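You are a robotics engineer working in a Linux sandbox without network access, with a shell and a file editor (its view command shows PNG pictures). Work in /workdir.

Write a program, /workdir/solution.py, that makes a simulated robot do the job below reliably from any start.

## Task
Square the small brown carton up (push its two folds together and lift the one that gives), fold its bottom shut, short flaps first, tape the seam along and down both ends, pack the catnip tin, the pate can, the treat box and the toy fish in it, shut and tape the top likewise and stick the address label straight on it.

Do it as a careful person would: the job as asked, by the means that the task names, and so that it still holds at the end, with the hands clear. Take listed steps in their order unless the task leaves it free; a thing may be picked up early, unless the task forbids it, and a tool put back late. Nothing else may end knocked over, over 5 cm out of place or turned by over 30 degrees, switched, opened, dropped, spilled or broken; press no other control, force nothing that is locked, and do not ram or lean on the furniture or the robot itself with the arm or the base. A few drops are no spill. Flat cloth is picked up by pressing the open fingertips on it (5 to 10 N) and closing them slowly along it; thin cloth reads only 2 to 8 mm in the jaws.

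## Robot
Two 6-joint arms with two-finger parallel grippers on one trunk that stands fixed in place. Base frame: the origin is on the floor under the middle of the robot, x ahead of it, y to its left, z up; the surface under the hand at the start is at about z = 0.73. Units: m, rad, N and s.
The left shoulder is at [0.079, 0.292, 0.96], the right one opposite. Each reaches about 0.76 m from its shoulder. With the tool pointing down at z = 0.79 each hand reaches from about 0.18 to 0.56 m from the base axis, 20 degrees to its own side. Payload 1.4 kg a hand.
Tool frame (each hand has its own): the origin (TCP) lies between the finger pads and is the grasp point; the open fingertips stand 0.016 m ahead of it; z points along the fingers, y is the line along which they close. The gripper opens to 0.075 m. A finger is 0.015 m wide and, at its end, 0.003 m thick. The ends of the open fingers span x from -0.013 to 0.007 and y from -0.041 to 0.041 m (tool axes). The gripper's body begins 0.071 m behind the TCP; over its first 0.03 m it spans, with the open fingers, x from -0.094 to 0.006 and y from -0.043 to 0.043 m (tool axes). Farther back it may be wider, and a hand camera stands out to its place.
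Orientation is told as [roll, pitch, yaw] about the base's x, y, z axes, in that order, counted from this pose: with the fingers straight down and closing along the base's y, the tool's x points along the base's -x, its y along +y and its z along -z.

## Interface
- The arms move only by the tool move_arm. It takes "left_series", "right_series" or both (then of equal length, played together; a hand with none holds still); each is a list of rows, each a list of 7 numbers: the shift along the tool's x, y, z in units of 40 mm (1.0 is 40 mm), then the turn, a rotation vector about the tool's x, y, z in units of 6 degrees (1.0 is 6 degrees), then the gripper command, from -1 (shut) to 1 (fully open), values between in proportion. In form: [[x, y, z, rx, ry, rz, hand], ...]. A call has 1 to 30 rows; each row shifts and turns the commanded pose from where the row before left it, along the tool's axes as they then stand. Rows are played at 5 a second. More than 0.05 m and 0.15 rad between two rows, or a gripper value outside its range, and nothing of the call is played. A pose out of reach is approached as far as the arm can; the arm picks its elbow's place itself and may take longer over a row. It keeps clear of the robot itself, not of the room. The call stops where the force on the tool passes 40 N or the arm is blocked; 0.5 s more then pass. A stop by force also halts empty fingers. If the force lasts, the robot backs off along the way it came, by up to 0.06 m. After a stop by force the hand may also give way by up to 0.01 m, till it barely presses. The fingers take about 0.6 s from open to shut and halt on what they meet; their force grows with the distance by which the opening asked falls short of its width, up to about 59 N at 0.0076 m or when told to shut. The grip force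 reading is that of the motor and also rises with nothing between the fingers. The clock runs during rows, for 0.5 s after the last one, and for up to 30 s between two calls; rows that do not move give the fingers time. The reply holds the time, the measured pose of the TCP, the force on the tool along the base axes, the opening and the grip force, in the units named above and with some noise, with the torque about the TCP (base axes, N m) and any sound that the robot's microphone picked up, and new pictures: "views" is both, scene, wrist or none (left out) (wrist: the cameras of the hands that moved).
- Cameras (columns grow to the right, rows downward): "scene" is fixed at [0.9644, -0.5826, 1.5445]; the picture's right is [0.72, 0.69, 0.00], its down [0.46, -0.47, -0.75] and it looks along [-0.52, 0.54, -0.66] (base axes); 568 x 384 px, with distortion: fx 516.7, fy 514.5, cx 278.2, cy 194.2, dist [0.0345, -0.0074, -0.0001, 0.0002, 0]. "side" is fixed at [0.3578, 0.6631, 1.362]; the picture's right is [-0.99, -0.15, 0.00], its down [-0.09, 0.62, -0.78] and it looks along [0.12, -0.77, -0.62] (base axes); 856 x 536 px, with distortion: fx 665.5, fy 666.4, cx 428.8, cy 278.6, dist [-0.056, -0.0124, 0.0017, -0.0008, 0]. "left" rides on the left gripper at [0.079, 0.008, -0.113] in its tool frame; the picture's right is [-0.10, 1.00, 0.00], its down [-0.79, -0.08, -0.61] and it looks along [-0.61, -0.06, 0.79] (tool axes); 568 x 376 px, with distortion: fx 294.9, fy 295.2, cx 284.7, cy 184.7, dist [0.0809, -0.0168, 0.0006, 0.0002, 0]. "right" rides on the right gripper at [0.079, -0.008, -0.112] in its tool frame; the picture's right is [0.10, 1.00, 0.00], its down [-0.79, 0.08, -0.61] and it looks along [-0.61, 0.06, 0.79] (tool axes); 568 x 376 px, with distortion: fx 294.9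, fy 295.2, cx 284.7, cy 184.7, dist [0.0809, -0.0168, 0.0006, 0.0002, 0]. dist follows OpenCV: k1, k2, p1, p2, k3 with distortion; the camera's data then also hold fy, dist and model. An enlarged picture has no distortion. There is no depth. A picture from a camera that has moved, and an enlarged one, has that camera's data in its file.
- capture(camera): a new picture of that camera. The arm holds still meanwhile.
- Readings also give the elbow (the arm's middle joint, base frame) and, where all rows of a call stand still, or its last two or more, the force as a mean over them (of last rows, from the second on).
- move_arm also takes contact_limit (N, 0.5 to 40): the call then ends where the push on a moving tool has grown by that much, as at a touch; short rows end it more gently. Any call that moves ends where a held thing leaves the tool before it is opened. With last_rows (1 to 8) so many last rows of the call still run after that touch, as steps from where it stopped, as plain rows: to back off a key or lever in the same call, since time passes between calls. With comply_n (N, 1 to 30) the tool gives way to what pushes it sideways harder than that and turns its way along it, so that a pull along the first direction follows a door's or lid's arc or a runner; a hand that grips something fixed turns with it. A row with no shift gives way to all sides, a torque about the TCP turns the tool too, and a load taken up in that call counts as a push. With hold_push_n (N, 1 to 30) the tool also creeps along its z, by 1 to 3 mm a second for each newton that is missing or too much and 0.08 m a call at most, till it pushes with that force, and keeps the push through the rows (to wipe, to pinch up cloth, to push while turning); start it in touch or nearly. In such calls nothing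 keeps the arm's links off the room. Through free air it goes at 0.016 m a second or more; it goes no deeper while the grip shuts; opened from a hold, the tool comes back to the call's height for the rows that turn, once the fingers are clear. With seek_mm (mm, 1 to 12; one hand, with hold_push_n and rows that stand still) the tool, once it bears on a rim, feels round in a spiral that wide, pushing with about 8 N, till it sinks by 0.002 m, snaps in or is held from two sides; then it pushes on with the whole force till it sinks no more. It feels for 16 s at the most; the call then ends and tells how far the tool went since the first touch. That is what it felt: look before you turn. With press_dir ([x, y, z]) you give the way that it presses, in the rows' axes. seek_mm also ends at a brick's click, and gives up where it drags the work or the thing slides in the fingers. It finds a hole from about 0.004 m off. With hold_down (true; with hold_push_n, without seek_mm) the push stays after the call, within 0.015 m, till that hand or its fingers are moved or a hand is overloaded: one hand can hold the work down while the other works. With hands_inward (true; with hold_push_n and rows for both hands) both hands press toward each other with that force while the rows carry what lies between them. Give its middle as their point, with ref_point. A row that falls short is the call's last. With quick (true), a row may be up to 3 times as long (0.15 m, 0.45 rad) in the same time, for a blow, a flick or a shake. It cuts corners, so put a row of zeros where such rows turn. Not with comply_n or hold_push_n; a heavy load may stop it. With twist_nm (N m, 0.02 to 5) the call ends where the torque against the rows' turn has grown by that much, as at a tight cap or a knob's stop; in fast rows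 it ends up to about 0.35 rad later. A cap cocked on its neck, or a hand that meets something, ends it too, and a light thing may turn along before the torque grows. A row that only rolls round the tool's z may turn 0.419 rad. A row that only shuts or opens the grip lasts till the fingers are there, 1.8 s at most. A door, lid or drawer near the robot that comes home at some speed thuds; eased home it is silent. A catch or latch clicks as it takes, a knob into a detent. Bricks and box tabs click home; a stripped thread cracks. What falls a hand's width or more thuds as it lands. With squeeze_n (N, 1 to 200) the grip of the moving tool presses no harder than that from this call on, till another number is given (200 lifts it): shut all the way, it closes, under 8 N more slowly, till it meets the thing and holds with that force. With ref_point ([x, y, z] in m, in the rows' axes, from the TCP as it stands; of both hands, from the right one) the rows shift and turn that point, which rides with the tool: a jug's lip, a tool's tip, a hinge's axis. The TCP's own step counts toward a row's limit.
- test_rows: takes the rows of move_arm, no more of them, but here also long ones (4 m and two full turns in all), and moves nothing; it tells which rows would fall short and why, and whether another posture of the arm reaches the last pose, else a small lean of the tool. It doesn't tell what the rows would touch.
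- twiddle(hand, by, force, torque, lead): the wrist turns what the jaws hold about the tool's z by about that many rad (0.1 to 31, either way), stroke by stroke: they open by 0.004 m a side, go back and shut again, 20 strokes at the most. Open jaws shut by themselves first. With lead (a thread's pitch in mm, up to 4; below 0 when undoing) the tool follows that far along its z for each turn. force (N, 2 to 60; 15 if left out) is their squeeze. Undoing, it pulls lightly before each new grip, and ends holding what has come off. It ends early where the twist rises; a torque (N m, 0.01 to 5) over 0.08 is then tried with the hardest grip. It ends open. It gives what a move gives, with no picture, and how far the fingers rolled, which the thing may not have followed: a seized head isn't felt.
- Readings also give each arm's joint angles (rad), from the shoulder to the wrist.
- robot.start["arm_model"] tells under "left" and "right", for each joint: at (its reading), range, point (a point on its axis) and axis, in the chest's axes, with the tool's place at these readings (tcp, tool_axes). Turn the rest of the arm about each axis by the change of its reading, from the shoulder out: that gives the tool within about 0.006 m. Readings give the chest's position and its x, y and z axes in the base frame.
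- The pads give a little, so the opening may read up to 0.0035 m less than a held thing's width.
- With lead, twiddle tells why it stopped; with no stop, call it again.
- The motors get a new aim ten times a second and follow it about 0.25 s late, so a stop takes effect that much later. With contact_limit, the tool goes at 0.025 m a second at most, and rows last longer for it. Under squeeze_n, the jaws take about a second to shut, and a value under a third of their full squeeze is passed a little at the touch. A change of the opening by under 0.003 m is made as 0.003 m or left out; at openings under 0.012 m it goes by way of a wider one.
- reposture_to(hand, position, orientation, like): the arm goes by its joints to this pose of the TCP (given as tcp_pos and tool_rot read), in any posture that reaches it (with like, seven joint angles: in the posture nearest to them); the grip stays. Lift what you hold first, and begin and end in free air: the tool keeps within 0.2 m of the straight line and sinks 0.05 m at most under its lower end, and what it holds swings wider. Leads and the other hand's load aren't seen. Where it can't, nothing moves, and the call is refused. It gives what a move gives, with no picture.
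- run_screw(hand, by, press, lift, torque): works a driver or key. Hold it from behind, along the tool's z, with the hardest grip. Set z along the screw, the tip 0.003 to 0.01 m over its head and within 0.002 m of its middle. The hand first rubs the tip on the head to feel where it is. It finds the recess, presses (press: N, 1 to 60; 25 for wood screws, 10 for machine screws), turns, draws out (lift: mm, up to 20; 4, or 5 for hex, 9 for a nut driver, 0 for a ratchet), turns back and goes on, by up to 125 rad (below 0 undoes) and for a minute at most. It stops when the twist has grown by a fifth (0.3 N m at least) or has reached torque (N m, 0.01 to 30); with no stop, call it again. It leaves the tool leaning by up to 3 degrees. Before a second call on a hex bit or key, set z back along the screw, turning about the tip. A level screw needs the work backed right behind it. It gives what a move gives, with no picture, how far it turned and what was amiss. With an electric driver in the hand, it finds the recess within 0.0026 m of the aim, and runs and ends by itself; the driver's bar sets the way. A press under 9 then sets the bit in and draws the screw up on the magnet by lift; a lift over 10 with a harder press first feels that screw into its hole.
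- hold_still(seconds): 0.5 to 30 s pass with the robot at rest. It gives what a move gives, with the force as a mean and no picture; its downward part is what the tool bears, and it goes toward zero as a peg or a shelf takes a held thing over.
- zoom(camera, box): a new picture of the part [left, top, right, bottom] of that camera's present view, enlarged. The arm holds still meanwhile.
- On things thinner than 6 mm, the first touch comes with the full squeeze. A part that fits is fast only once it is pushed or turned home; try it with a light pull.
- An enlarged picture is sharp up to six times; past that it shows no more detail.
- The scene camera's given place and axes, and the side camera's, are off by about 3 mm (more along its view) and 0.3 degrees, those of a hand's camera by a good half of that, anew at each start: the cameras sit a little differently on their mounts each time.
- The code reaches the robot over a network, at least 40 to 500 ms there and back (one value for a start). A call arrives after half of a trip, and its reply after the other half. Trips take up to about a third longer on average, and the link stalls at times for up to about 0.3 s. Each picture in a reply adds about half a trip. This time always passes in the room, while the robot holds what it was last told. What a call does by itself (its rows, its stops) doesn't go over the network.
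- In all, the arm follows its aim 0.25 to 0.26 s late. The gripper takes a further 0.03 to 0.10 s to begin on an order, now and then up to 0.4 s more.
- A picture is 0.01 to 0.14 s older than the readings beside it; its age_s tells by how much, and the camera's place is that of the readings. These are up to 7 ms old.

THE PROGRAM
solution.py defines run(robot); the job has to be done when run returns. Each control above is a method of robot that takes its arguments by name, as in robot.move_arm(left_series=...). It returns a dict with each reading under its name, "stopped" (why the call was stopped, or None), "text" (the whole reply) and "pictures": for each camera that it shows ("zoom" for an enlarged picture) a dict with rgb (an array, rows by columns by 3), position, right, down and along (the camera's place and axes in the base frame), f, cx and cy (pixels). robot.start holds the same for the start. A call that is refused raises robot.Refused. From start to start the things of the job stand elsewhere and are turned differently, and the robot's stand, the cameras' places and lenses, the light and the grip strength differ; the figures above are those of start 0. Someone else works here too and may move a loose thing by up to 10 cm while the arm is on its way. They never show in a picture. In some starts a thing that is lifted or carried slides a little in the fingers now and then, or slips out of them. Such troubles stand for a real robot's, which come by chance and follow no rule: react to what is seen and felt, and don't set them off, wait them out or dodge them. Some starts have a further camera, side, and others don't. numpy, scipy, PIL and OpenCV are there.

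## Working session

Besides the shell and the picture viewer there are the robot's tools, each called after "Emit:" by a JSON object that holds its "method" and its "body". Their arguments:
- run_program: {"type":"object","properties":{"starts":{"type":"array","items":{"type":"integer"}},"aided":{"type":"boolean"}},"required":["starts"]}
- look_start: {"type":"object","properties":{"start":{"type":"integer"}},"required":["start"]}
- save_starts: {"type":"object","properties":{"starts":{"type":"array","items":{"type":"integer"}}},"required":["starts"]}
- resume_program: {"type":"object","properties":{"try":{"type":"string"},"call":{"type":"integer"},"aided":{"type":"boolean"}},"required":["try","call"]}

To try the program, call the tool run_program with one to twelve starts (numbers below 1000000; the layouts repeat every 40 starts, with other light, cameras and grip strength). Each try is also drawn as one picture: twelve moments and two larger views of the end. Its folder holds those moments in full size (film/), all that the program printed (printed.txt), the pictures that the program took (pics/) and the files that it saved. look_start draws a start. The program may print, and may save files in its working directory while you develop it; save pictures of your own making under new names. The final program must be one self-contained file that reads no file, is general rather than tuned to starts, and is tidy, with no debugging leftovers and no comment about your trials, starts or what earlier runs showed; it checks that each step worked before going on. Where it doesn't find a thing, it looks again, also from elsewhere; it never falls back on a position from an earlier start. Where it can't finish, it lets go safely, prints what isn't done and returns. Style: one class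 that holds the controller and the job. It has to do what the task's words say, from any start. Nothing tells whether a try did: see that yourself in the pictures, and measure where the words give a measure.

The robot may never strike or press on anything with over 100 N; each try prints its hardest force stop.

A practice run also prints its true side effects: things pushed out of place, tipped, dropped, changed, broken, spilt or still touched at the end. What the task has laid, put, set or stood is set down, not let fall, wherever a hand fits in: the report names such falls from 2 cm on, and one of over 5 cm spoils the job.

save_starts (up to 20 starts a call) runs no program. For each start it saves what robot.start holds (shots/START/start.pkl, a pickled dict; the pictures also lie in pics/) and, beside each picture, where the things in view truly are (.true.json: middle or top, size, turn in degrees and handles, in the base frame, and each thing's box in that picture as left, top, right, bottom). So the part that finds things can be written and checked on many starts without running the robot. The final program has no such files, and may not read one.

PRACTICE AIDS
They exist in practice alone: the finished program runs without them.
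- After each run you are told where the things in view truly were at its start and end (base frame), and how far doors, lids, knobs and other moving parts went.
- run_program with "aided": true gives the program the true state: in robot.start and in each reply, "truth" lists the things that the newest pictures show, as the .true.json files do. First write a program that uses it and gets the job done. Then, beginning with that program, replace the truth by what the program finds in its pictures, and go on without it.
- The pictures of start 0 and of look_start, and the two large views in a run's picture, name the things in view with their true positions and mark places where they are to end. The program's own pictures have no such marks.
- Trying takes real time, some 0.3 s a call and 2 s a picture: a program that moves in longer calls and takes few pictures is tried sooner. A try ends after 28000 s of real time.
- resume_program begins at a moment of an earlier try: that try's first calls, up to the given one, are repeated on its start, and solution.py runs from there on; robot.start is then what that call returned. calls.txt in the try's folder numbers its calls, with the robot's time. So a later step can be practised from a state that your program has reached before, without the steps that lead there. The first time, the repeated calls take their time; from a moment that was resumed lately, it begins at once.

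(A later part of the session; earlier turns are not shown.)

```bash
cd /workdir && cat src/00_head.py src/10_geometry.py src/15_bodies.py
```

```text
"""Erect, tape, pack, close and label a small carton with two soft arms.

All places are in a frame fixed to the grid of the cutting mat; it is square to the base frame and
within a few millimetres of it. The grid also calibrates the arms and the cameras.
"""
import cv2
import numpy as np
from scipy.optimize import least_squares, nnls
from scipy.spatial.transform import Rotation

LEFT, RIGHT = HANDS = ("left", "right")
SIGN = {LEFT: 1.0, RIGHT: -1.0}
X, Y, Z = np.eye(3)
DOWN = np.diag([-1.0, 1.0, -1.0])

# Arm. The joints are azimuth, shoulder, elbow, wrist pitch, wrist yaw and roll.
UPPER_ARM, FOREARM, FOREARM_BEND, WRIST = 0.264, 0.25224, 0.24017, 0.074
WRIST_TO_TCP = np.array([0.0439, 0.0, 0.1663])
JOINT_LOW = np.array([-2.5, -1.53, 0.30, -1.53, -1.53, -2.05])
JOINT_HIGH = np.array([2.5, 2.05, 3.05, 1.53, 1.53, 2.05])
STIFFNESS = np.array([80.0, 80.0, 80.0, 10.0, 10.0, 10.0])
FRICTION = np.array([0.0058, 0.005, 0.0025, 0.0095, 0.012, 0.011])  # rad of lag with no load
FRICTION_PER_NM = np.array([0.002, 0.0019, 0.0023, 0.006, 0.005, 0.005])
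SAG = np.array([0.0, -0.0006, 0.0, -0.003, -0.0045, 0.0])
BACKLASH = np.array([0.0031, 0.0015, 0.0012, 0.0013, 0.0008, 0.0012])
FLEX = np.array([0.0007, 0.0007, 0.0006, 0.008, 0.01, 0.01])
TWIST_LIMIT = 0.15  # the readings follow the arm's base error only up to this change of a joint
TIP, FULL_OPENING = 0.016, 0.075
FINGER_BALLS = 0.001 * np.array([
    (-1, 1, 12, 4), (-3, 1, 1, 7), (-2, 4, -18, 8), (-13, 4, -20, 8), (-5, 9, -42, 11), (-26, 8, -47, 11),
    (-7, 19, -66, 14), (-45, 19, -67, 13), (-82, 18, -69, 11)])
BODY_BALLS = 0.001 * np.array([
    (-3, 43, -79, 13), (-3, -43, -79, 13), (-85, 43, -79, 13), (-85, -43, -79, 13), (-8, 0, -83, 15),
    (-80, 0, -92, 19), (-44, 35, -81, 13), (-44, -35, -81, 13),
    (-44, 0, -105, 33), (-44, 0, -138, 32), (-44, 0, -170, 33), (25, 5, -118, 9), (58, 7, -123, 9), (92, 9, -130, 18)])
SURVEY = np.array([  # postures of the left arm for looking over the bench; the right arm mirrors them
    (-0.5, 0.7, 1.0, 1.4, 0.3, -0.4), (-0.3, 0.9, 0.6, 1.3, -0.5, -0.4), (-0.1, 0.0, 2.3, 0.3, -0.5, 0.5),
    (-0.2, -0.1, 2.4, 0.2, -0.2, 0.3), (-0.1, 0.5, 1.8, 0.1, -0.7, -0.8), (-0.1, 0.7, 1.4, 1.3, -1.1, -1.6),
    (0.3, 0.7, 1.5, 1.3, -1.0, -1.3), (0.2, 0.7, 1.3, 1.4, -0.4, -1.4), (-0.5, 0.9, 0.9, 1.4, 0.5, 1.5),
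    (-0.4, 0.8, 0.9, 1.3, 0.2, 1.8), (-0.7, 0.2, 2.2, 0.6, 0.8, 1.6), (-0.7, 0.0, 2.5, 0.0, 0.5, 1.8)])

# Bench.
MAT, GRID = 0.732, 0.05
WORK_CENTRE = np.array([0.45, 0.0, 0.85])


class Trouble(Exception):
    """A step of the job could not be done."""


# ---------------------------------------------------------------- geometry

def vec(*values):
    return np.array(values, float)


def unit(v):
    return np.asarray(v, float) / np.linalg.norm(v)


def heading(angle):
    return vec(np.cos(angle), np.sin(angle), 0)


def wrap(angle, period=2 * np.pi):
    return (angle + period / 2) % period - period / 2


def rot(v):
    return cv2.Rodrigues(np.asarray(v, float))[0]


def rotvec(R):
    return Rotation.from_matrix(R).as_rotvec()


def pose(p=(0, 0, 0), R=np.eye(3)):
    T = np.eye(4)
    T[:3, :3], T[:3, 3] = R, p
    return T


def inverse(T):
    return pose(-T[:3, :3].T @ T[:3, 3], T[:3, :3].T)


def apply(T, points):
    return np.asarray(points, float) @ T[:3, :3].T + T[:3, 3]


def shifted(T, by):
    return pose(T[:3, 3] + by, T[:3, :3])


def blend(A, B, t):
    turn = rotvec(A[:3, :3].T @ B[:3, :3])
    return pose(A[:3, 3] + t * (B - A)[:3, 3], A[:3, :3] @ rot(t * turn))


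def apart(A, B):
    """Distance and angle between two poses."""
    cosine = (np.trace(A[:3, :3].T @ B[:3, :3]) - 1) / 2
    return np.linalg.norm((A - B)[:3, 3]), np.arccos(np.clip(cosine, -1, 1))


def tool(tip, along, closing):
    """Tool pose with the fingertips at `tip`, the fingers `along` and the jaws `closing`."""
    z = unit(along)
    x = unit(np.cross(closing, z))
    return pose(tip - TIP * z, np.stack([x, np.cross(z, x), z], 1))


# ---------------------------------------------------------------- kinematics

def chain(hand, q):
    """Tool pose, and a point on each joint's axis with that axis."""
    out, across = heading(q[0]), heading(q[0] + np.pi / 2)

    def link(angle):
        return out * np.sin(angle) + Z * np.cos(angle)

    base = vec(0.06, 0.3 * SIGN[hand], 0.96)
    shoulder = base + 0.02 * out
    elbow = shoulder + UPPER_ARM * link(q[1])
    wrist = elbow + FOREARM * link(q[1] + q[2] - FOREARM_BEND)
    ahead, hinge = link(q[1:4].sum()), link(q[1:4].sum() - np.pi / 2)
    centre = wrist + WRIST * ahead
    z = ahead * np.cos(q[4]) + across * np.sin(q[4])
    side = across * np.cos(q[4]) - ahead * np.sin(q[4])
    c, s = np.cos(q[5]), np.sin(q[5])
    R = np.stack([side * s - hinge * c, side * c + hinge * s, z], 1)
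    return (pose(centre + R @ WRIST_TO_TCP, R),
            np.array([base, shoulder, elbow, wrist, centre, centre]),
            np.array([Z, across, across, across, hinge, z]))


def joints_for(hand, T):
    """Joint angles for a tool pose; they lie outside their ranges where it is out of reach."""
    R = T[:3, :3]
    centre = T[:3, 3] - R @ WRIST_TO_TCP - vec(0.06, 0.3 * SIGN[hand], 0.96)
    azimuth = np.arctan2(centre[1], centre[0])
    out, across = heading(azimuth), heading(azimuth + np.pi / 2)
    pitch = np.arctan2(R[:, 2] @ out, R[2, 2]) % (2 * np.pi)
    hinge = Z * np.sin(pitch) - out * np.cos(pitch)
    r, h = centre @ out - 0.02 - WRIST * np.sin(pitch), centre[2] - WRIST * np.cos(pitch)
    c = (r * r + h * h - UPPER_ARM ** 2 - FOREARM ** 2) / (2 * UPPER_ARM * FOREARM)
    bend = np.arccos(max(c, -1)) if c < 1 else -np.sqrt(2 * (c - 1))
    shoulder = np.arctan2(r, h) - np.arctan2(FOREARM * np.sin(bend), UPPER_ARM + FOREARM * np.cos(bend))
    elbow = bend + FOREARM_BEND
    return vec(azimuth, shoulder, elbow, pitch - shoulder - elbow,
               np.arcsin(np.clip(R[:, 2] @ across, -1, 1)), np.arctan2(R[:, 1] @ hinge, -R[:, 0] @ hinge))


def joint_margin(q):
    return np.min(np.minimum(q - JOINT_LOW, JOINT_HIGH - q))


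def jacobian(hand, q, point=(0, 0, 0)):
    """Motion of a point of the tool, and the tool's turn, for each joint."""
    T, points, axes = chain(hand, q)
    return np.vstack([np.cross(axes, apply(T, point) - points).T, axes.T])


def own_weight(hand, q):
    """Torque of the arm's own weight on each joint."""
    _, p, axes = chain(hand, q)
    centres = np.array([p[0], (p[1] + p[2]) / 2, (p[2] + p[3]) / 2, (p[3] + p[4]) / 2 + 0.03 * axes[4],
                        p[4], p[4] + 0.08 * axes[5]])
    weights = 9.81 * np.triu(np.tile([0, 1.3, 0.95, 0.45, 0.4, 0.65], (6, 1)))
    moments = weights @ centres - weights.sum(1)[:, None] * p
    return axes[:, 1] * moments[:, 0] - axes[:, 0] * moments[:, 1]


def base_error(hand, q, twist):
    """The shift and turn of the whole arm that its readings leave out in this posture."""
    speed = np.r_[twist[:3] + np.cross(twist[3:], chain(hand, q)[0][:3, 3] - WORK_CENTRE), twist[3:]]
    J = jacobian(hand, q)
    change = abs(J.T @ np.linalg.solve(J @ J.T + 1e-6 * np.eye(6), speed)).max()
    part = twist * TWIST_LIMIT / max(change, TWIST_LIMIT)
    return pose(WORK_CENTRE + part[:3], rot(part[3:])) @ pose(-WORK_CENTRE)


def link_errors(hand, q, errors):
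    return errors[:6] + FLEX * (1 + errors[15]) * own_weight(hand, q)


def true_pose(hand, q, errors):
    """Tool pose at joint readings q. The errors are joint offsets, base twist, shift and extra flex."""
    return pose(errors[12:15]) @ base_error(hand, q, errors[6:12]) @ chain(hand, q + link_errors(hand, q, errors))[0]


def true_joints(hand, T, errors):
    """Joint readings at which the tool truly has this pose."""
    T = shifted(T, -errors[12:15])
    q = joints_for(hand, shifted(T, -errors[6:9])) - errors[:6]
    for _ in range(3):
        q = joints_for(hand, inverse(base_error(hand, q, errors[6:12])) @ T) - link_errors(hand, q, errors)
    return q


def fit_arm(hand, sights, mount, grid_shift):
    """An arm's errors and its camera's mount, from joint readings with camera poses on the grid."""
    spread = np.r_[0.01, 0.015, 0.015, 0.07, 0.07, 0.07, [0.02] * 3, [0.012] * 3, 0.006, 0.006, 0.003, 0.3,
                   [0.0017] * 3, [0.003] * 3]
    usual = np.r_[np.zeros(12), grid_shift, np.zeros(7)]
    floor = np.diag([0.0025] * 3 + [0.0006] * 3) ** 2
    weights = [np.linalg.inv(np.linalg.cholesky(np.linalg.inv(information) + floor)) for _, _, information in sights]

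    def mounted(x):
        return pose(x[16:19]) @ mount @ pose(R=rot(x[19:]))

    def misfit(x, rough):
        rows = []
        for (q, camera, _), weight in zip(sights, weights):
            T = true_pose(hand, q, x)
            model = T @ mounted(x)
            turn, slip = rotvec(camera[:3, :3] @ model[:3, :3].T), (camera - model)[:3, 3]
            if rough:
                unread = (T - chain(hand, q)[0])[:3, 3] - grid_shift
                rows.append(np.r_[turn / 0.005, unread[:2] / 0.012, slip[2] / 0.002])
            else:
                rows.append(weight @ np.r_[turn, wrap(slip[:2], GRID), slip[2]])
        return np.r_[np.ravel(rows), (x - usual) / spread]

    x = usual
    for rough, loss in ((True, "soft_l1"), (False, "soft_l1"), (False, "cauchy")):
        x = least_squares(misfit, x, args=(rough,), loss=loss, f_scale=2, x_scale=spread, max_nfev=30).x
    return x[:16], mounted(x)


def read_pose(reply, hand):
    turn = Rotation.from_euler("xyz", reply[hand + "_tool_rot"]).as_matrix()
    return pose(reply[hand + "_tcp_pos"], turn @ DOWN)


# ---------------------------------------------------------------- clearance

def hand_balls(hand, opening):
    """Balls (x, y, z, radius) that cover a gripper and its camera, in the tool's frame, fingertips first."""
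    finger = FINGER_BALLS + vec(0, opening / 2, 0, 0)
    return np.vstack([np.stack([finger, finger * vec(1, -1, 1, 1)], 1).reshape(-1, 4),
                      BODY_BALLS * vec(1, SIGN[hand], 1, 1)])


def arm_balls(hand, T, opening):
    """Balls that cover a whole arm with its tool at T."""
    _, points, axes = chain(hand, joints_for(hand, T))
    own = hand_balls(hand, opening)
    links = np.vstack([points[4] + np.outer((0.045, 0.072), axes[4]), np.linspace(points[3], points[2], 6),
                       np.linspace(points[2], points[1], 6)[1:]])
    return np.vstack([np.c_[apply(T, own[:, :3]), own[:, 3]], np.c_[links, [0.034] * 2 + [0.042] * 11]])


def gap_to_boxes(balls, boxes):
    """Least gap between balls and boxes, each box a pose and half its size."""
    gap = 1.0
    for T, half in boxes:
        beyond = abs((balls[:, :3] - T[:3, 3]) @ T[:3, :3]) - half
        gap = min(gap, np.min(np.linalg.norm(np.maximum(beyond, 0), axis=1) + np.minimum(beyond.max(1), 0) - balls[:, 3]))
    return gap


def gap_between(a, b):
    return np.min(np.linalg.norm(a[:, None, :3] - b[:, :3], axis=2) - a[:, 3:] - b[:, 3])
```

```bash
cd /workdir && cat src/20_pictures.py src/50_control.py
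```

```text
# ---------------------------------------------------------------- pictures

def stated_pose(picture):
    axes = np.stack([picture["right"], picture["down"], picture["along"]], 1)
    return pose(picture["position"], Rotation.from_matrix(axes).as_matrix())


def rays(picture, pixels):
    """Rays through pixels, in the camera's axes."""
    lens = np.array([[picture["f"], 0, picture["cx"]], [0, picture.get("fy", picture["f"]), picture["cy"]],
                     [0, 0, 1]])
    xy = cv2.undistortPoints(np.asarray(pixels, float).reshape(-1, 1, 2), lens,
                             np.asarray(picture.get("dist", np.zeros(5)), float)).reshape(-1, 2)
    return np.c_[xy, np.ones(len(xy))]


def project(picture, points):
    """Pixels of points; those behind or far beside the camera fall outside the picture."""
    p = apply(inverse(picture["pose"]), points)
    depth = np.maximum(p[..., 2], 1e-4)
    x, y = p[..., 0] / depth, p[..., 1] / depth
    k1, k2, p1, p2 = picture.get("dist", np.zeros(5))[:4]
    x, y = np.clip(x, -4, 4), np.clip(y, -4, 4)
    r2 = np.minimum(x * x + y * y, 2.0)
    gain = 1 + k1 * r2 + k2 * r2 * r2
    u = x * gain + 2 * p1 * x * y + p2 * (r2 + 2 * x * x)
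    v = y * gain + 2 * p2 * x * y + p1 * (r2 + 2 * y * y)
    return np.stack([picture["f"] * u + picture["cx"], picture.get("fy", picture["f"]) * v + picture["cy"]], -1)


def mat_mask(rgb):
    hue, sat, val = cv2.split(cv2.cvtColor(cv2.GaussianBlur(rgb, (0, 0), 1.2), cv2.COLOR_RGB2HSV))
    return ((hue > 52) & (hue < 90) & (sat > 30) & (sat < 190) & (val > 25)).astype(np.uint8)


def grid_ridges(picture):
    """Rays to points on the mat's lines, and the normal of the plane through each bit of line."""
    mask = cv2.morphologyEx(mat_mask(picture["rgb"]), cv2.MORPH_CLOSE, np.ones((3, 3)))
    mask = cv2.erode(mask, np.ones((9, 9)), borderValue=0) > 0
    if mask.sum() < 500:
        return None
    grey = cv2.GaussianBlur(np.log(picture["rgb"].astype(np.float32).sum(2) + 20), (0, 0), 1.3)
    gx, gy = (cv2.Sobel(grey, cv2.CV_32F, *order) / 8 for order in ((1, 0), (0, 1)))
    xx, yy, xy = (cv2.Sobel(grey, cv2.CV_32F, *order) / 4 for order in ((2, 0), (0, 2), (1, 1)))
    a, b, c = (cv2.GaussianBlur(term * mask, (0, 0), 3.5)
               for term in (xx * xx + xy * xy, xy * (xx + yy), yy * yy + xy * xy))
    angle = np.arctan2(2 * b, a - c) / 2
    nx, ny = np.cos(angle), np.sin(angle)
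    curve = xx * nx * nx + 2 * xy * nx * ny + yy * ny * ny
    step = -(gx * nx + gy * ny) / np.minimum(curve, -1e-6)
    noise = np.median(np.abs(xx + yy - curve)[mask])
    on = mask & (curve < -max(4 * noise, 0.002)) & (abs(step) < 0.55) & (np.hypot(2 * b, a - c) > (a + c) / 2)
    if on.sum() < 150:
        return None
    pixels = np.argwhere(on)[:, ::-1] + np.c_[nx[on], ny[on]] * step[on][:, None]
    to_points = rays(picture, pixels)
    normals = np.cross(to_points, rays(picture, pixels + np.c_[-ny[on], nx[on]]))
    return to_points, normals / np.linalg.norm(normals, axis=1)[:, None]


def pose_on_grid(picture, guess, pivot):
    """Camera pose that puts the mat's lines on multiples of GRID, and its information matrix.

    The guess may be turned some degrees about `pivot`; the nearest grid cell is taken.
    """
    ridges = grid_ridges(picture)
    if ridges is None:
        return None
    to_points, normals = ridges
    R, each = guess[:3, :3], np.arange(len(normals))
    for scale in (0.15, 0.1, 0.07, 0.05, 0.04, 0.03, 0.03):
        n = normals @ R.T
        runs = np.argmin(abs(n[:, :2]), 1)
        error, slope = n[each, runs], np.cross(n, np.eye(3)[runs])
        weight = (abs(n[each, 1 - runs]) > 0.3) / (1 + (error / scale) ** 2) ** 2
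        R = rot(np.linalg.solve(slope.T @ (slope * weight[:, None]) + np.eye(3) / 2, -slope.T @ (weight * error))) @ R
    steep = -(to_points @ R.T)[:, 2] / np.linalg.norm(to_points, axis=1)
    keep = (abs(error) < 0.12) & (steep > 0.35)
    to_points, axis, steep, each = to_points[keep], 1 - runs[keep], steep[keep], np.arange(keep.sum())
    if min((axis == 0).sum(), (axis == 1).sum()) < 50:
        return None
    eye = pivot + R @ guess[:3, :3].T @ (guess[:3, 3] - pivot)
    d = to_points @ R.T
    heights = eye[2] - MAT + np.arange(-0.03, 0.03, 0.001)
    waves = np.exp(2j * np.pi / GRID * (eye[axis] - heights[:, None] * d[each, axis] / d[:, 2])) * steep ** 2
    phases = np.array([waves[:, axis == a].sum(1) for a in (0, 1)])
    best = np.argmax(abs(phases).sum(0))
    eye = np.r_[eye[:2] - np.angle(phases[:, best]) * GRID / (2 * np.pi), MAT + heights[best]]
    for scale in (6, 4, 3, 2, 1.5, 1, 0.7, 0.7, 0.7):
        d, height = to_points @ R.T, eye[2] - MAT
        aside = np.round((eye[axis] - height * d[each, axis] / d[:, 2]) / GRID) * GRID - eye[axis]
        n = (np.eye(3)[axis] * height + np.outer(aside, Z)) / np.hypot(height, aside)[:, None]
        gain = picture["f"] / np.linalg.norm((n @ R)[:, :2], axis=1)
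        error = (n * d).sum(1) * gain
        slope = np.c_[np.cross(d, n), -n * d[:, 2:] / height] * gain[:, None]
        weight = 1 / (1 + (error / scale) ** 2) ** 2
        information = slope.T @ (slope * weight[:, None]) + np.eye(6)
        step = np.linalg.solve(information, -slope.T @ (weight * error))
        R, eye = rot(step[:3]) @ R, eye + step[3:]
    return (pose(eye, R), information) if np.mean(abs(error) < 1) > 0.75 else None


class Packer:
    """The controller of both arms and the job that they do."""

    def __init__(self, robot):
        self.robot = robot
        self.reply = robot.start
        self.command = {h: read_pose(self.reply, h) for h in HANDS}
        self.goal = {h: joints_for(h, self.command[h]) for h in HANDS}
        self.opening = {h: FULL_OPENING for h in HANDS}
        self.drift = {h: np.zeros(6) for h in HANDS}  # the way each joint last moved, -1 to 1
        self.trim = {h: np.zeros(6) for h in HANDS}
        self.load = {h: None for h in HANDS}  # weight held, and its place in the tool's frame
        self.push = {h: None for h in HANDS}  # force to exert, and its place in the tool's frame
        self.errors = {h: np.zeros(16) for h in HANDS}
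        self.mount = {h: inverse(self.command[h]) @ stated_pose(self.reply["pictures"][h]) for h in HANDS}

    # ------------------------------------------------------------ where the hands are

    def effort(self, hand, q):
        """Joint torques for what the hand carries and pushes."""
        return sum((force @ jacobian(hand, q, point)[:3] for force, point in filter(None, (self.load[hand], self.push[hand]))),
                   np.zeros(6))

    def joints(self, hand):
        q = joints_for(hand, read_pose(self.reply, hand))
        return q - BACKLASH * self.drift[hand] - FLEX * self.effort(hand, q)

    def here(self, hand):
        """Where the tool truly is."""
        return true_pose(hand, self.joints(hand), self.errors[hand])

    def aim(self, hand):
        """Where the tool was last sent."""
        return true_pose(hand, self.goal[hand], self.errors[hand])

    def solve(self, hand, T):
        return true_joints(hand, T, self.errors[hand])

    def margin(self, hand, *poses):
        """How far the joints keep from their limits in all of these poses."""
        errors = self.errors[hand]
        return min(joint_margin(joints_for(hand, shifted(T, -errors[6:9] - errors[12:15])) - errors[:6]) for T in poses)

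    # ------------------------------------------------------------ moving

    def order(self, hand, q):
        """The pose to command so that the joints come to rest at q."""
        step = q - self.goal[hand]
        drift = np.clip(self.drift[hand] + step / 0.004, -1, 1)
        self.trim[hand] = self.trim[hand] * np.exp(-abs(step) / 0.3 - abs(drift - self.drift[hand]))
        self.goal[hand], self.drift[hand] = q, drift
        weight, effort = own_weight(hand, q), self.effort(hand, q)
        friction = FRICTION + FRICTION_PER_NM * abs(weight) + BACKLASH
        lead = SAG * weight + effort * (1 / STIFFNESS + FLEX) + 0.9 * friction * drift + self.trim[hand]
        return chain(hand, np.clip(q + lead, JOINT_LOW, JOINT_HIGH))[0]

    def send(self, tracks, **options):
        """Play joint tracks of equal length, one entry a row."""
        rows = {h: [] for h in tracks}
        for entries in zip(*tracks.values()):
            orders = {h: self.order(h, q) for h, q in zip(tracks, entries)}
            parts = 1 + int(max(max(np.divide(apart(self.command[h], T), (0.048, 0.145))) for h, T in orders.items()))
            for hand, T in orders.items():
                begin = self.command[hand]
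                for part in range(1, parts + 1):
                    reached = blend(begin, T, part / parts)
                    step = inverse(self.command[hand]) @ reached
                    grip = np.clip(2 * self.opening[hand] / FULL_OPENING - 1, -1, 1)
                    rows[hand].append(np.r_[step[:3, 3] / 0.04, rotvec(step[:3, :3]) / np.radians(6), grip].tolist())
                    self.command[hand] = reached
        for first in range(0, len(next(iter(rows.values()))), 30):
            series = {h + "_series": r[first:first + 30] for h, r in rows.items()}
            self.reply = self.robot.move_arm(**series, **options)
            if self.reply["stopped"]:
                self.take_up(tracks)
                return False
        return True

    def take_up(self, hands):
        """Go on from where a stopped call has left the hands."""
        print("A move was stopped:", self.reply["stopped"])
        for hand in hands:
            self.drift[hand], self.trim[hand] = np.zeros(6), np.zeros(6)
            self.command[hand], self.goal[hand] = read_pose(self.reply, hand), self.joints(hand)

    def move(self, speed=0.12, **paths):
        """Take each named hand in straight lines through a pose or a list of poses, in step."""
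        paths = {h: [self.aim(h)] + (p if isinstance(p, list) else [p]) for h, p in paths.items()}
        tracks = {h: [] for h in paths}
        for leg in range(len(next(iter(paths.values()))) - 1):
            length = max(max(np.multiply(apart(p[leg], p[leg + 1]), (1, 0.25))) for p in paths.values())
            count = max(1, int(np.ceil(length / (0.2 * speed) - 0.01)))
            for hand, p in paths.items():
                tracks[hand] += [self.solve(hand, blend(p[leg], p[leg + 1], (i + 1) / count)) for i in range(count)]
        return self.send(tracks)

    def turn_joints(self, **ends):
        count = 2 + int(max(np.max(abs(q - self.goal[h])) for h, q in ends.items()) / 0.1)
        return self.send({h: np.linspace(self.goal[h], q, count + 1)[1:] for h, q in ends.items()})

    def swing(self, **targets):
        """Take each named hand to a pose by the straight way of its joints."""
        return self.turn_joints(**{h: self.solve(h, T) for h, T in targets.items()})

    def settle(self, *hands, point=TIP * Z, within=0.0015, tries=4):
        """Work off what friction has left between a point of each tool and its aim.

        Joints go on in their last direction where that will do, as turning one back is less exact.
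        """
        scale = vec(1, 1, 1, 0.07, 0.07, 0.07)
        for _ in range(tries):
            late = []
            for hand in hands:
                here, aim, q = self.here(hand), self.aim(hand), self.joints(hand)
                error = scale * np.r_[apply(aim, point) - apply(here, point), rotvec(aim[:3, :3] @ here[:3, :3].T)]
                if np.linalg.norm(error) < within:
                    continue
                way = np.where(self.drift[hand] < 0, -1.0, 1.0)
                J = scale[:, None] * jacobian(hand, q, point) * way
                steps = nnls(np.vstack([np.c_[J, -J], np.diag([0.03] * 6 + [0.12] * 6)]), np.r_[error, np.zeros(12)])[0]
                onward, back = np.minimum(steps[:6], 0.04), np.minimum(steps[6:], 0.04)
                turned = back > 0.0025
                self.trim[hand] = np.where(turned, q - self.goal[hand] - way * back, self.trim[hand] + way * onward)
                self.drift[hand] = np.where(turned, -way, np.where(onward > 0.001, way, self.drift[hand]))
                late.append(hand)
            if not late:
                return
            self.send({h: [self.goal[h]] for h in late})

    def grip(self, squeeze=200, **openings):
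        """Set the jaws of each named hand and give them time."""
        self.opening.update(openings)
        self.send({h: [self.goal[h]] * 2 for h in openings}, squeeze_n=squeeze)

    # ------------------------------------------------------------ looking and calibrating

    def look(self, hand):
        """A picture of a hand's camera with its true pose."""
        self.send({hand: [self.goal[hand]]}, views="wrist")
        return dict(self.reply["pictures"][hand], pose=self.here(hand) @ self.mount[hand], camera=hand)

    def viewpoint(self, hand, eye, target):
        """An easy tool pose that has the camera at `eye` and `target` in view beyond the fingers."""
        sight = unit(np.subtract(target, eye))
        poses = []
        for angle in np.arange(0, 2 * np.pi, 0.15):
            R = rot(angle * sight) @ tool(Z, sight, np.cross(sight, X + Z))[:3, :3] @ rot(0.35 * Y)
            poses.append(pose(eye - R @ self.mount[hand][:3, 3], R))
        return max(poses, key=lambda T: min(self.margin(hand, T), 0.25)
                   - 0.02 * np.linalg.norm(joints_for(hand, T) - self.goal[hand]))

    def calibrate(self):
        """Look over the bench from many postures and fit each arm's errors to the mat's grid."""
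        self.opening = {h: 0.0 for h in HANDS}
        sights, pictures = {h: [] for h in HANDS}, []
        for left, right in zip(SURVEY, SURVEY[::-1] * vec(-1, 1, 1, 1, -1, -1)):
            self.turn_joints(left=left, right=right)
            for hand in HANDS:
                picture = self.look(hand)
                pictures.append((picture, hand, self.joints(hand)))
                found = pose_on_grid(picture, picture["pose"], self.here(hand)[:3, 3])
                if found:
                    sights[hand].append((self.joints(hand), *found))
        self.sights = sights  #dev
        if min(map(len, sights.values())) < 4:
            raise Trouble("the mat's grid is not seen well enough to calibrate the arms")
        self.fit_arms(sights)
        return [dict(p, pose=true_pose(h, q, self.errors[h]) @ self.mount[h]) for p, h, q in pictures]

    def fit_arms(self, sights):
        slips = [(camera @ inverse(self.mount[h]) - chain(h, q)[0])[:2, 3] for h in HANDS for q, camera, _ in sights[h]]
        self.grid_shift = np.r_[np.angle(np.exp(2j * np.pi / GRID * np.array(slips)).sum(0)) * GRID / (2 * np.pi), 0]
        for hand in HANDS:
            self.errors[hand], self.mount[hand] = fit_arm(hand, sights[hand], self.mount[hand], self.grid_shift)
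            self.note("calibration", hand, len(sights[hand]), (self.errors[hand] * 1000).round(), self.grid_shift, np.array([np.linalg.norm(wrap((true_pose(hand, q, self.errors[hand]) - c @ inverse(self.mount[hand]))[:3, 3], GRID)) * 1000 for q, c, _ in sights[hand]]).round(1))  #dev
```

```bash
cd /workdir && cat dev/devlib.py dev/steps.py dev/e12.py dev/e14.py build.py mock.py show.sh last.sh lg.py
```

```text
import pickle, base64, zlib, traceback
np.set_printoptions(precision=3, suppress=True, linewidth=220)
import os; MOCK=os.getcwd()=='/tmp/mock'
OFF=vec(-.006,-.0045,0)
class Tap:
    """Counts calls, logs them, keeps the newest truth."""
    def __init__(s, robot): s.r=robot; s.start=robot.start; s.Refused=robot.Refused; s.n=0; s.truth={}; s.log=[]; s.owner=None; s.t=0
    def __getattr__(s, name):
        def f(**k):
            r=getattr(s.r,name)(**k); s.n+=1; s.t=r.get('time',s.t)
            if r.get('pictures'):
                for t in r.get('truth') or []: s.truth[t['name']]=dict(t,call=s.n)
            o=s.owner
            if 'time' in r: s.log.append(dict(n=s.n,r={a:b for a,b in r.items() if a not in('pictures','truth')},cmd=dict(o.command),goal=dict(o.goal),drift=dict(o.drift),moved=[h for h in HANDS if h+'_series' in k]))
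            odd=[l for l in r.get('text','').split('\n') if not l.startswith(('time','stops so far','left_','right_','chest','left joints allow','right joints allow')) and 'of its own' not in l and l.strip()]
            if odd and name!='capture': o.note('TEXT',' | '.join(odd)[:400])
            return r
        return f
class Dev(Packer):
    def __init__(s, robot):
        s.out=open('notes.txt','w'); tap=Tap(robot); tap.owner=s
        if STATE:
            s.__dict__.update(pickle.loads(zlib.decompress(base64.b64decode(STATE)))); s.robot=tap; tap.n=s.calls
        else: Packer.__init__(s,tap)
    def note(s,*a):
        print('[%d %.0fs]'%(s.robot.n,s.robot.t),*[round(float(x),4) if isinstance(x,float) else x for x in a],file=s.out,flush=True)
    def mark(s,name):
        s.reply=s.robot.hold_still(seconds=0.5); s.calls=s.robot.n
        d={k:v for k,v in s.__dict__.items() if k not in('robot','out')}
        pickle.dump(d,open('ck_%s.pkl'%name,'wb')); s.note('MARK',name)
    def w(s,*p): return vec(*p)+np.round((s.grid_shift-OFF)/.05)*.05+OFF
    def snap(s,name,at=None,size=0.5,cams=('scene','side')):
        for c in cams:
            if at is None: p=s.robot.capture(camera=c)['pictures'][c]
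            else:
                if not hasattr(s,'fixed'): s.fixed={}
                if c not in s.fixed:
                    p=s.robot.capture(camera=c)['pictures'][c]; s.fixed[c]=dict(p,pose=stated_pose(p),rgb=None,shape=p['rgb'].shape)
                p=s.fixed[c]; u,v=project(p,vec(*at)); H,W=p['shape'][:2]; r=min(W/2,p['f']*size/2/np.linalg.norm(p['pose'][:3,3]-at))
                u=np.clip(u,r,W-r); v=np.clip(v,r*H/W,H-r*H/W)
                p=s.robot.zoom(camera=c,box=[int(u-r),int(v-r*H/W),int(u+r),int(v+r*H/W)])['pictures']['zoom']
            cv2.imwrite('s%04d_%s_%s.jpg'%(s.robot.n,name,c),p['rgb'][:,:,::-1])
        s.tell(name,len(cams))
    def tell(s,name,back=2):
        T={k:t for k,t in s.robot.truth.items() if t['call']>s.robot.n-back}; o=[]
        for k,t in sorted(T.items()):
            k=k.replace('small brown carton','').strip()
            if 'now' in t: o.append('%s=%.0f'%(''.join(x[0] for x in k.split()[:2]),t['now']))
            elif k in getattr(s,'watch',('','red tape gun')) or k not in('','red tape gun','inside','catnip tin','pate can','treat box','toy fish','address label','label feeder'): o.append('%s%s y%s t%s'%(k,t.get('centre'),t.get('yaw'),t.get('tilt')))
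        s.note('SNAP',name,' '.join(o))
    def here(s,h): return s.aim(h) if MOCK else Packer.here(s,h)
    def true_boxes(s):
        B={'table':(pose((.7,-.3,MAT-.02)),vec(.44,.735,.02)),'feeder':(pose(s.w(.615,-.24,.769)),vec(.065,.06,.037)),'label':(pose(s.w(.59,-.24,.807)),vec(.057,.038,.002)),'sign':(pose(s.w(.78,.07,.85),rot(.5*Y)),vec(.003,.21,.14))}
        if getattr(s,'gun_home',True): B.update(roll=(pose(s.w(.525,.355,.761)),vec(.055,.055,.029)),handle=(pose(s.w(.4,.323,.761)),vec(.065,.011,.015)),roller=(pose(s.w(.63,.3,.761)),vec(.02,.02,.029)))
        return B
    def send(s,tracks,**o):
        if MOCK:
            W={}
            for i in range(len(next(iter(tracks.values())))):
                A={h:arm_balls(h,true_pose(h,tracks[h][i] if h in tracks else s.goal[h],s.errors[h]),s.opening[h]) for h in HANDS}
                W['arms']=min(W.get('arms',1),gap_between(*A.values()))
                for h in tracks:
                    for k,b in s.true_boxes().items(): W[h+' '+k]=min(W.get(h+' '+k,1),gap_to_boxes(A[h][8*(k=='table'):],[b]))
            W={k:round(v*1000) for k,v in W.items() if v<.012}
            if W: print('  near: call',s.robot.n+1,W)
        ok=Packer.send(s,tracks,**o)
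        if not ok and getattr(s,'strict',True): raise Trouble('stopped')
        return ok
    def keep(s,name,p): pickle.dump(p,open('p_%s.pkl'%name,'wb')); return p
    def err(s,name,*hands):
        for h in hands:
            A,B=s.here(h),s.aim(h); s.note(name,h,'tip',apply(A,TIP*Z),'err mm',((apply(A,TIP*Z)-apply(B,TIP*Z))*1000).round(1),'deg',np.degrees(rotvec(A[:3,:3]@B[:3,:3].T)).round(1),'F',s.reply[h+'_contact_force'],'open',s.reply[h+'_opening'])
def run(robot):
    s=Dev(robot)
    try: experiment(s)
    except Exception:
        s.note(traceback.format_exc()[-500:]); s.err('end',*HANDS); s.snap('end',(.45,.05,.85),.8)
        if MOCK: print(traceback.format_exc()[-900:])
    pickle.dump(s.robot.log,open('log.pkl','wb'))
def carton_truth(s,cams=('scene','side')):
    for c in cams: s.robot.capture(camera=c)
    T={k.replace('small brown carton','').strip():t for k,t in s.robot.truth.items() if t['call']>s.robot.n-len(cams)}
    th=[t['now'] if k!='back wall' else 180-t['now'] for k,t in T.items() if k.endswith('wall')]; th=np.radians(th[0] if th else 90); c,n,t=np.cos(th),np.sin(th),.00175
    W=dict(front=vec(0,0,0),left=vec(.105-.075*c+t*n,.075*n+t*(1+c),0),right=vec(-.105-.075*c-t*n,.075*n+t*(1-c),0),back=vec(-.15*c,.15*n+2*t,0)); m=sum(W.values())/4; P=[];Q=[]
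    for k,e in T.items():
        a=(k or 'front wall').split()
        if a[-1]=='wall': P.append(W[a[0]]-m); Q.append(e['centre'])
        if a[-1]=='flap': P.append(W[a[0]]-m+Z*(1 if a[1]=='top' else -1)*(.0507 if a[0] in('front','back') else .047)); Q.append(e['pivot'])
    P,Q=np.array(P),np.array(Q); R=Rotation.align_vectors(Q-Q.mean(0),P-P.mean(0))[0].as_matrix()
    return pose(s.w(*(Q.mean(0)-R@P.mean(0))),R),th
Dev.carton_truth=carton_truth
def clamp_pose(c,u,h,p,gap,beta=.9):
    n=-SIGN[h]*u; a=np.cross(u,Z)*np.sin(p)+Z*np.cos(p)
    return tool(c-n*(.1085+gap),n*np.sin(beta)+a*np.cos(beta),np.cross(a,n))
def tumble(s,K,p0,p1,off,end):
    u=unit(K[:3,0]*[1,1,0]); u=u*np.sign(u[1]); c=K[:3,3]; s.opening={h:.05 for h in HANDS}
    G={h:clamp_pose(c+off,u,h,p0,.003) for h in HANDS}
    s.swing(**{h:shifted(G[h],SIGN[h]*u*.05+.04*Z) for h in HANDS}); s.move(**{h:shifted(G[h],SIGN[h]*u*.012) for h in HANDS}); s.settle(*HANDS)
    s.move(.03,**G); s.push={h:(-SIGN[h]*u*5,TIP*Z) for h in HANDS}; s.send({h:[s.goal[h]]*2 for h in HANDS}); s.err('clamp',*HANDS)
    top=max(c[2],end[2])+.03
    M=[pose((0,0,.03))]+[pose(np.r_[(c+t*(end-c))[:2],MAT+.165],rot(u*(p1-p0)*t))@pose(-c) for t in np.linspace(0.1,.9,5)]+[pose(end+z*Z,rot(u*(p1-p0)))@pose(-c) for z in (.02,.002)]
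    s.move(.06,**{h:[m@G[h] for m in M[:4]] for h in HANDS}); s.snap('mid',c+.05*Z,.6,('scene',))
    s.move(.06,**{h:[m@G[h] for m in M[4:]] for h in HANDS}); s.err('set',*HANDS); s.snap('set',c+.05*Z,.6,('scene',))
    s.push={h:None for h in HANDS}; s.move(.05,**{h:shifted(s.aim(h),SIGN[h]*u*.025) for h in HANDS})
def fold_short(s,K,end=120):
    u=unit(K[:3,0]*[1,1,0]); u=u*np.sign(u[1]); c=K[:3,3]; s.opening={h:.04 for h in HANDS}
    def at(h,a,gap=.004,r=.055,t=.75):
        n=SIGN[h]*u; a=np.radians(a)
        return tool(c+n*.107+.047*Z+r*(Z*np.cos(a)-n*np.sin(a))+gap*(n*np.cos(a)+Z*np.sin(a)),-n*np.sin(t)-Z*np.cos(t),np.cross(n,Z))
    s.swing(**{h:at(h,0,.05) for h in HANDS}); s.move(**{h:at(h,0,.02) for h in HANDS}); s.settle(*HANDS)
    s.move(.04,**{h:[at(h,a,.008) for a in (0,15,30,45,60)] for h in HANDS}); s.snap('sf60',c+.05*Z,.6,('scene',)); s.err('',*HANDS)
    s.move(.04,**{h:[at(h,a) for a in (75,90,105,120,end)] for h in HANDS}); s.robot.hold_still(seconds=8); s.snap('sfend',c+.05*Z,.6,('side',)); s.err('',*HANDS)
    s.move(.08,**{h:[at(h,80),at(h,40,.05)] for h in HANDS}); s.snap('sffree',c+.05*Z,.6)
def drag(s,c,u,to,turn):
    s.opening={h:.05 for h in HANDS}; G={h:tool(c+SIGN[h]*.1*u+.011*Z,-Z,u) for h in HANDS}
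    s.move(**{h:shifted(G[h],.03*Z) for h in HANDS}); s.move(.03,**G)
    s.push={h:(-4*Z+2*unit(to-c),TIP*Z) for h in HANDS}
    M=pose(to,rot(turn*Z))@pose(-c); s.move(.05,**{h:M@G[h] for h in HANDS})
    s.push={h:None for h in HANDS}; s.move(**{h:shifted(s.aim(h),.06*Z) for h in HANDS})
def edge_pose(p,n,t,o):
    n=rot(-.35*(n[1]>0)*Z)@n
    T=tool(p,n*np.sin(t)-Z*np.cos(t),n*np.sign(n[1]))@pose((.002,0,0)); return shifted(T,-(.003+o/2)*(n*np.cos(t)+Z*np.sin(t)))
def square(s,A,B,level=.008,top=110):
    u=unit(A-B); o=level/np.sin(.55)-.006; s.opening={LEFT:0,RIGHT:o}
    G={LEFT:edge_pose(A+.0034*Z,-u,.55,0),RIGHT:edge_pose(B+level*Z,u,.55,o)}
    def off(a,z): return {h:shifted(G[h],SIGN[h]*u*a+z*Z) for h in HANDS}
    def force(f,d=u,down=0): s.push={LEFT:(-f*(d@u)*u-(1.5+f/8)*Z,TIP*Z),RIGHT:(f*d-down*Z,TIP*Z)}
    s.swing(**off(.015,.07)); s.move(**off(.014,.008)); s.settle(*HANDS); force(0,u,2); s.move(.03,**off(.012,-.001)); s.move(.02,**off(0,-.001))
    for f in (4,7,12,18):
        force(f,u,1.5*(f<7)); s.send({h:[s.goal[h]]*2 for h in HANDS})
        if f==7: s.move(.03,right=shifted(G[RIGHT],.015*Z))
        if max(apart(s.here(h),s.aim(h))[0] for h in HANDS)>.025: raise Trouble('lost at %d'%f)
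    def at(a,f,back=0):
        t=np.radians(a); PA=A-.6*u*.15*(1-np.cos(min(t,1.57))); PB=PA-(.21+.15*np.cos(t))*u+(.0035+.15*np.sin(t))*Z; force(f,unit(PA-PB))
        s.move(.05,left=edge_pose(PA+back*u+.0034*Z,-u,max(.55,t-1.05),0),right=edge_pose(PB+back*(Z-u),u,.55,o))
    for a,f in ((12,18),(20,15),(30,12),(45,9),(60,7),(75,6),(90,5),(105,4)):
        at(a,f)
        if max(apart(s.here(h),s.aim(h))[0] for h in HANDS)>.04: raise Trouble('lost at %d'%a)
    s.sq=(A-.09*u,u,o)
def lean(s,a,f):
    PA,u,o=s.sq; t=np.radians(a); PB=PA-(.21+.15*np.cos(t))*u+(.0035+.15*np.sin(t))*Z; s.push[RIGHT]=(f*unit(.35*u-Z),TIP*Z)
    s.move(.05,right=edge_pose(PB,u,.55,o))
def experiment(s):
    s.watch=('',); D=np.radians
    def th(): return round(np.degrees(s.carton_truth(('scene',))[1]),1)
    lean(s,105,5); s.push[LEFT]=None; s.move(left=[shifted(s.aim(LEFT),.04*Y+.05*Z),shifted(s.aim(LEFT),.14*Y+.2*Z)])
    for hold in (0,3,10,25):
        for a,f in ((105,3),(120,4),(133,4)): lean(s,a,f)
        a0=th()
        if hold: s.robot.hold_still(seconds=hold)
        a1=th()
        for a,f in ((118,2),(103,1),(88,0),(70,0)): lean(s,a,f)
        s.note(hold,a0,a1,th(),s.robot.truth['small brown carton']['centre'])
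        if hold<25: lean(s,88,1)
    s.robot.hold_still(seconds=20); s.note(th()); s.move(right=shifted(s.aim(RIGHT),.05*Z-.03*Y)); s.mark('squared')
def experiment(s):
    s.watch=('',); D=np.radians; s.push={h:None for h in HANDS}
    for beta,p,roll,o in ((.9,150,0,0),(.9,150,0,.02),(1.3,150,0,.05),(.9,112,0,.05),(.9,130,0,.075),(.9,150,90,0),(.9,180,90,0),(.9,180,180,.05),(.9,180,180,0)):
        K,th=s.carton_truth(('scene',))
        if MOCK: K=pose(s.w(.422,.044,.81),K[:3,:3]); th=1.57
        u=unit(K[:3,0]*[1,1,0]); c=K[:3,3]; s.opening={h:o for h in HANDS}
        G={h:clamp_pose(c+.03*Z,u,h,D(p),.003,beta)@pose(R=rot(SIGN[h]*D(roll)*Z)) for h in HANDS}
        s.swing(**{h:shifted(G[h],SIGN[h]*u*.03+.02*Z) for h in HANDS})
        s.move(**{h:shifted(G[h],SIGN[h]*u*.012) for h in HANDS})
        s.move(.03,**G); s.push={h:(-SIGN[h]*u*5,TIP*Z) for h in HANDS}; s.send({h:[s.goal[h]]*2 for h in HANDS}); O=[]
        for z,a in ((.015,0),(0,0)):
            M=pose(c+z*Z)@pose(-c); s.move(.04,**{h:M@G[h] for h in HANDS}); K,th=s.carton_truth(('scene',))
            O.append([int(1000*(apply(K,(SIGN[h]*.10675,0,0))-c)[2]) for h in HANDS]+[s.reply[h+'_contact_force'][2] for h in HANDS])
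        s.note(beta,p,roll,o,O,np.degrees(th)); s.push={h:None for h in HANDS}; s.move(.05,**{h:shifted(s.aim(h),SIGN[h]*u*.035+.015*Z) for h in HANDS})
"""build.py [experiment.py [checkpoint.pkl]]: no argument builds the final program."""
import sys,glob,base64,zlib,pickle
src=''.join(open(f).read() for f in sorted(glob.glob('/workdir/src/*.py')))
if len(sys.argv)==1:
    src=''.join(l for l in src.splitlines(True) if not l.rstrip().endswith('#dev'))
else:
    st=''
    if len(sys.argv)>2:
        b=open(sys.argv[2],'rb').read(); st=base64.b64encode(zlib.compress(b)).decode(); print('resume at call',pickle.loads(b)['calls'])
    src+=open('/workdir/dev/devlib.py').read()+open('/workdir/dev/steps.py').read()+open(sys.argv[1]).read()+'\nSTATE=%r\n'%st
open('/workdir/solution.py','w').write(src); compile(src,'solution.py','exec')
"""Kinematic stand-in for smoke tests: python3 mock.py [start]"""
import sys,os,runpy,copy
from kin import *
import geo
class Mock:
    class Refused(Exception): pass
    def __init__(s,n):
        s.start=geo.start(n); s.truth=list(geo.truth(n).values()); s.start['truth']=s.truth
        s.T={h:read_pose(s.start,h) for h in SIDES}; s.g={h:1 for h in SIDES}; s.t=0; s.n=0
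    def reply(s,pics=()):
        s.n+=1
        r={'stopped':None,'text':'','time':s.t,'truth':s.truth,'pictures':{c:dict(s.start['pictures'][c if c!='zoom' else 'scene']) for c in pics}}
        for h in SIDES:
            T=s.T[h]; q=ik(h,T); g=SIGN[h]
            r.update({h+'_tcp_pos':T[:3,3].tolist(),h+'_tool_rot':Rotation.from_matrix(T[:3,:3]@DOWN).as_euler('xyz').tolist(),h+'_contact_force':[0,0,0],h+'_torque':[0,0,0],h+'_opening':(s.g[h]+1)*.0375,h+'_grasp_force':0,h+'_joint angles':[-g*q[0],q[1],0,q[2],q[3],np.pi/2+g*q[4],-g*q[5]]})
        return r
    def move_arm(s,left_series=None,right_series=None,views=None,**k):
        if left_series and right_series: assert len(left_series)==len(right_series)
        for h,S in zip(SIDES,(left_series,right_series)):
            if S is None: continue
            assert 1<=len(S)<=30; worst=9
            for r in S:
                r=np.array(r); m=3 if k.get('quick') else 1
                assert np.linalg.norm(r[:3])*.04<=.05*m and np.linalg.norm(r[3:6])*np.radians(6)<=.15*m and abs(r[6])<=1,r
                s.T[h]=s.T[h]@pose(r[:3]*.04,rot(r[3:6]*np.radians(6))); s.g[h]=r[6]
                q=ik(h,s.T[h])
                if margin(q)<worst: worst,wq,wp=margin(q),q,s.T[h][:3,3]
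            if worst<0: print('  mock: call',s.n+1,h,'out of range',wq.round(2),wp.round(3))
        s.t+=len(left_series or right_series)*.2+.7
        return s.reply([h for h,S in zip(SIDES,(left_series,right_series)) if S and views in('wrist','both')]+(['scene'] if views in('scene','both') else []))
    def reposture_to(s,hand,position,orientation,**k): s.T[hand]=pose(position,Rotation.from_euler("xyz",orientation).as_matrix()@DOWN); return s.reply()
    def hold_still(s,seconds): s.t+=seconds; return s.reply()
    def capture(s,camera): return {'pictures':s.reply([camera])['pictures'],'truth':s.truth}
    def zoom(s,camera,box): return {'pictures':s.reply(['zoom'])['pictures'],'truth':s.truth}
if __name__=='__main__':
    m=Mock(int(sys.argv[1]) if len(sys.argv)>1 else 0); os.makedirs('/tmp/mock',exist_ok=True); os.chdir('/tmp/mock')
    G=runpy.run_path('/workdir/solution.py'); G.get('Packer',Mock).fit_arms=lambda s,x: setattr(s,'grid_shift',np.zeros(3))
    if G.get('STATE'): m.T=G['pickle'].loads(G['zlib'].decompress(G['base64'].b64decode(G['STATE'])))['command']
    G['run'](m); print('mock ok',m.n,'calls',round(m.t),'s')
# show.sh [cols width pattern]: notes and montage of the newest run
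rm -f pics/m.png; d=$(sh last.sh); echo $d; cut -c1-220 $d/notes.txt | sed 's/red tape gun\[0.489, 0.344, 0.761\] y2.0 t0//'; python3 mont.py ${1:-4} ${2:-400} $d/s[0-9]*${3:-}.jpg
ls -dt /workdir/runs/*/ | head -${1:-1} | sed 's#/workdir/##; s#/$##'
"""lg.py RUN FROM TO [hands]: tip, error and force by call"""
import sys; from lib import *
d=glob.glob('runs/%03d_*'%int(sys.argv[1]))[0] if sys.argv[1].isdigit() else 'runs/'+sys.argv[1]
ck=load((sorted(glob.glob(d+'/ck_*.pkl')) or ['runs/009_start0/ck_cal.pkl'])[0])
for e in load(d+'/log.pkl'):
    if int(sys.argv[2])<=e['n']<=int(sys.argv[3]) and e['moved']:
        o=''
        for h in sys.argv[4:] or HANDS:
            q=joints_for(h,read_pose(e['r'],h)); p=apply(true_pose(h,q,ck['errors'][h]),TIP*Z); a=apply(true_pose(h,e['goal'][h],ck['errors'][h]),TIP*Z)
            o+=' %s %s e%s F%s o%.4f'%(h[0],p.round(3),((p-a)*1000).round().astype(int),e['r'][h+'_contact_force'],e['r'][h+'_opening'])
        print(e['n'],o)
```

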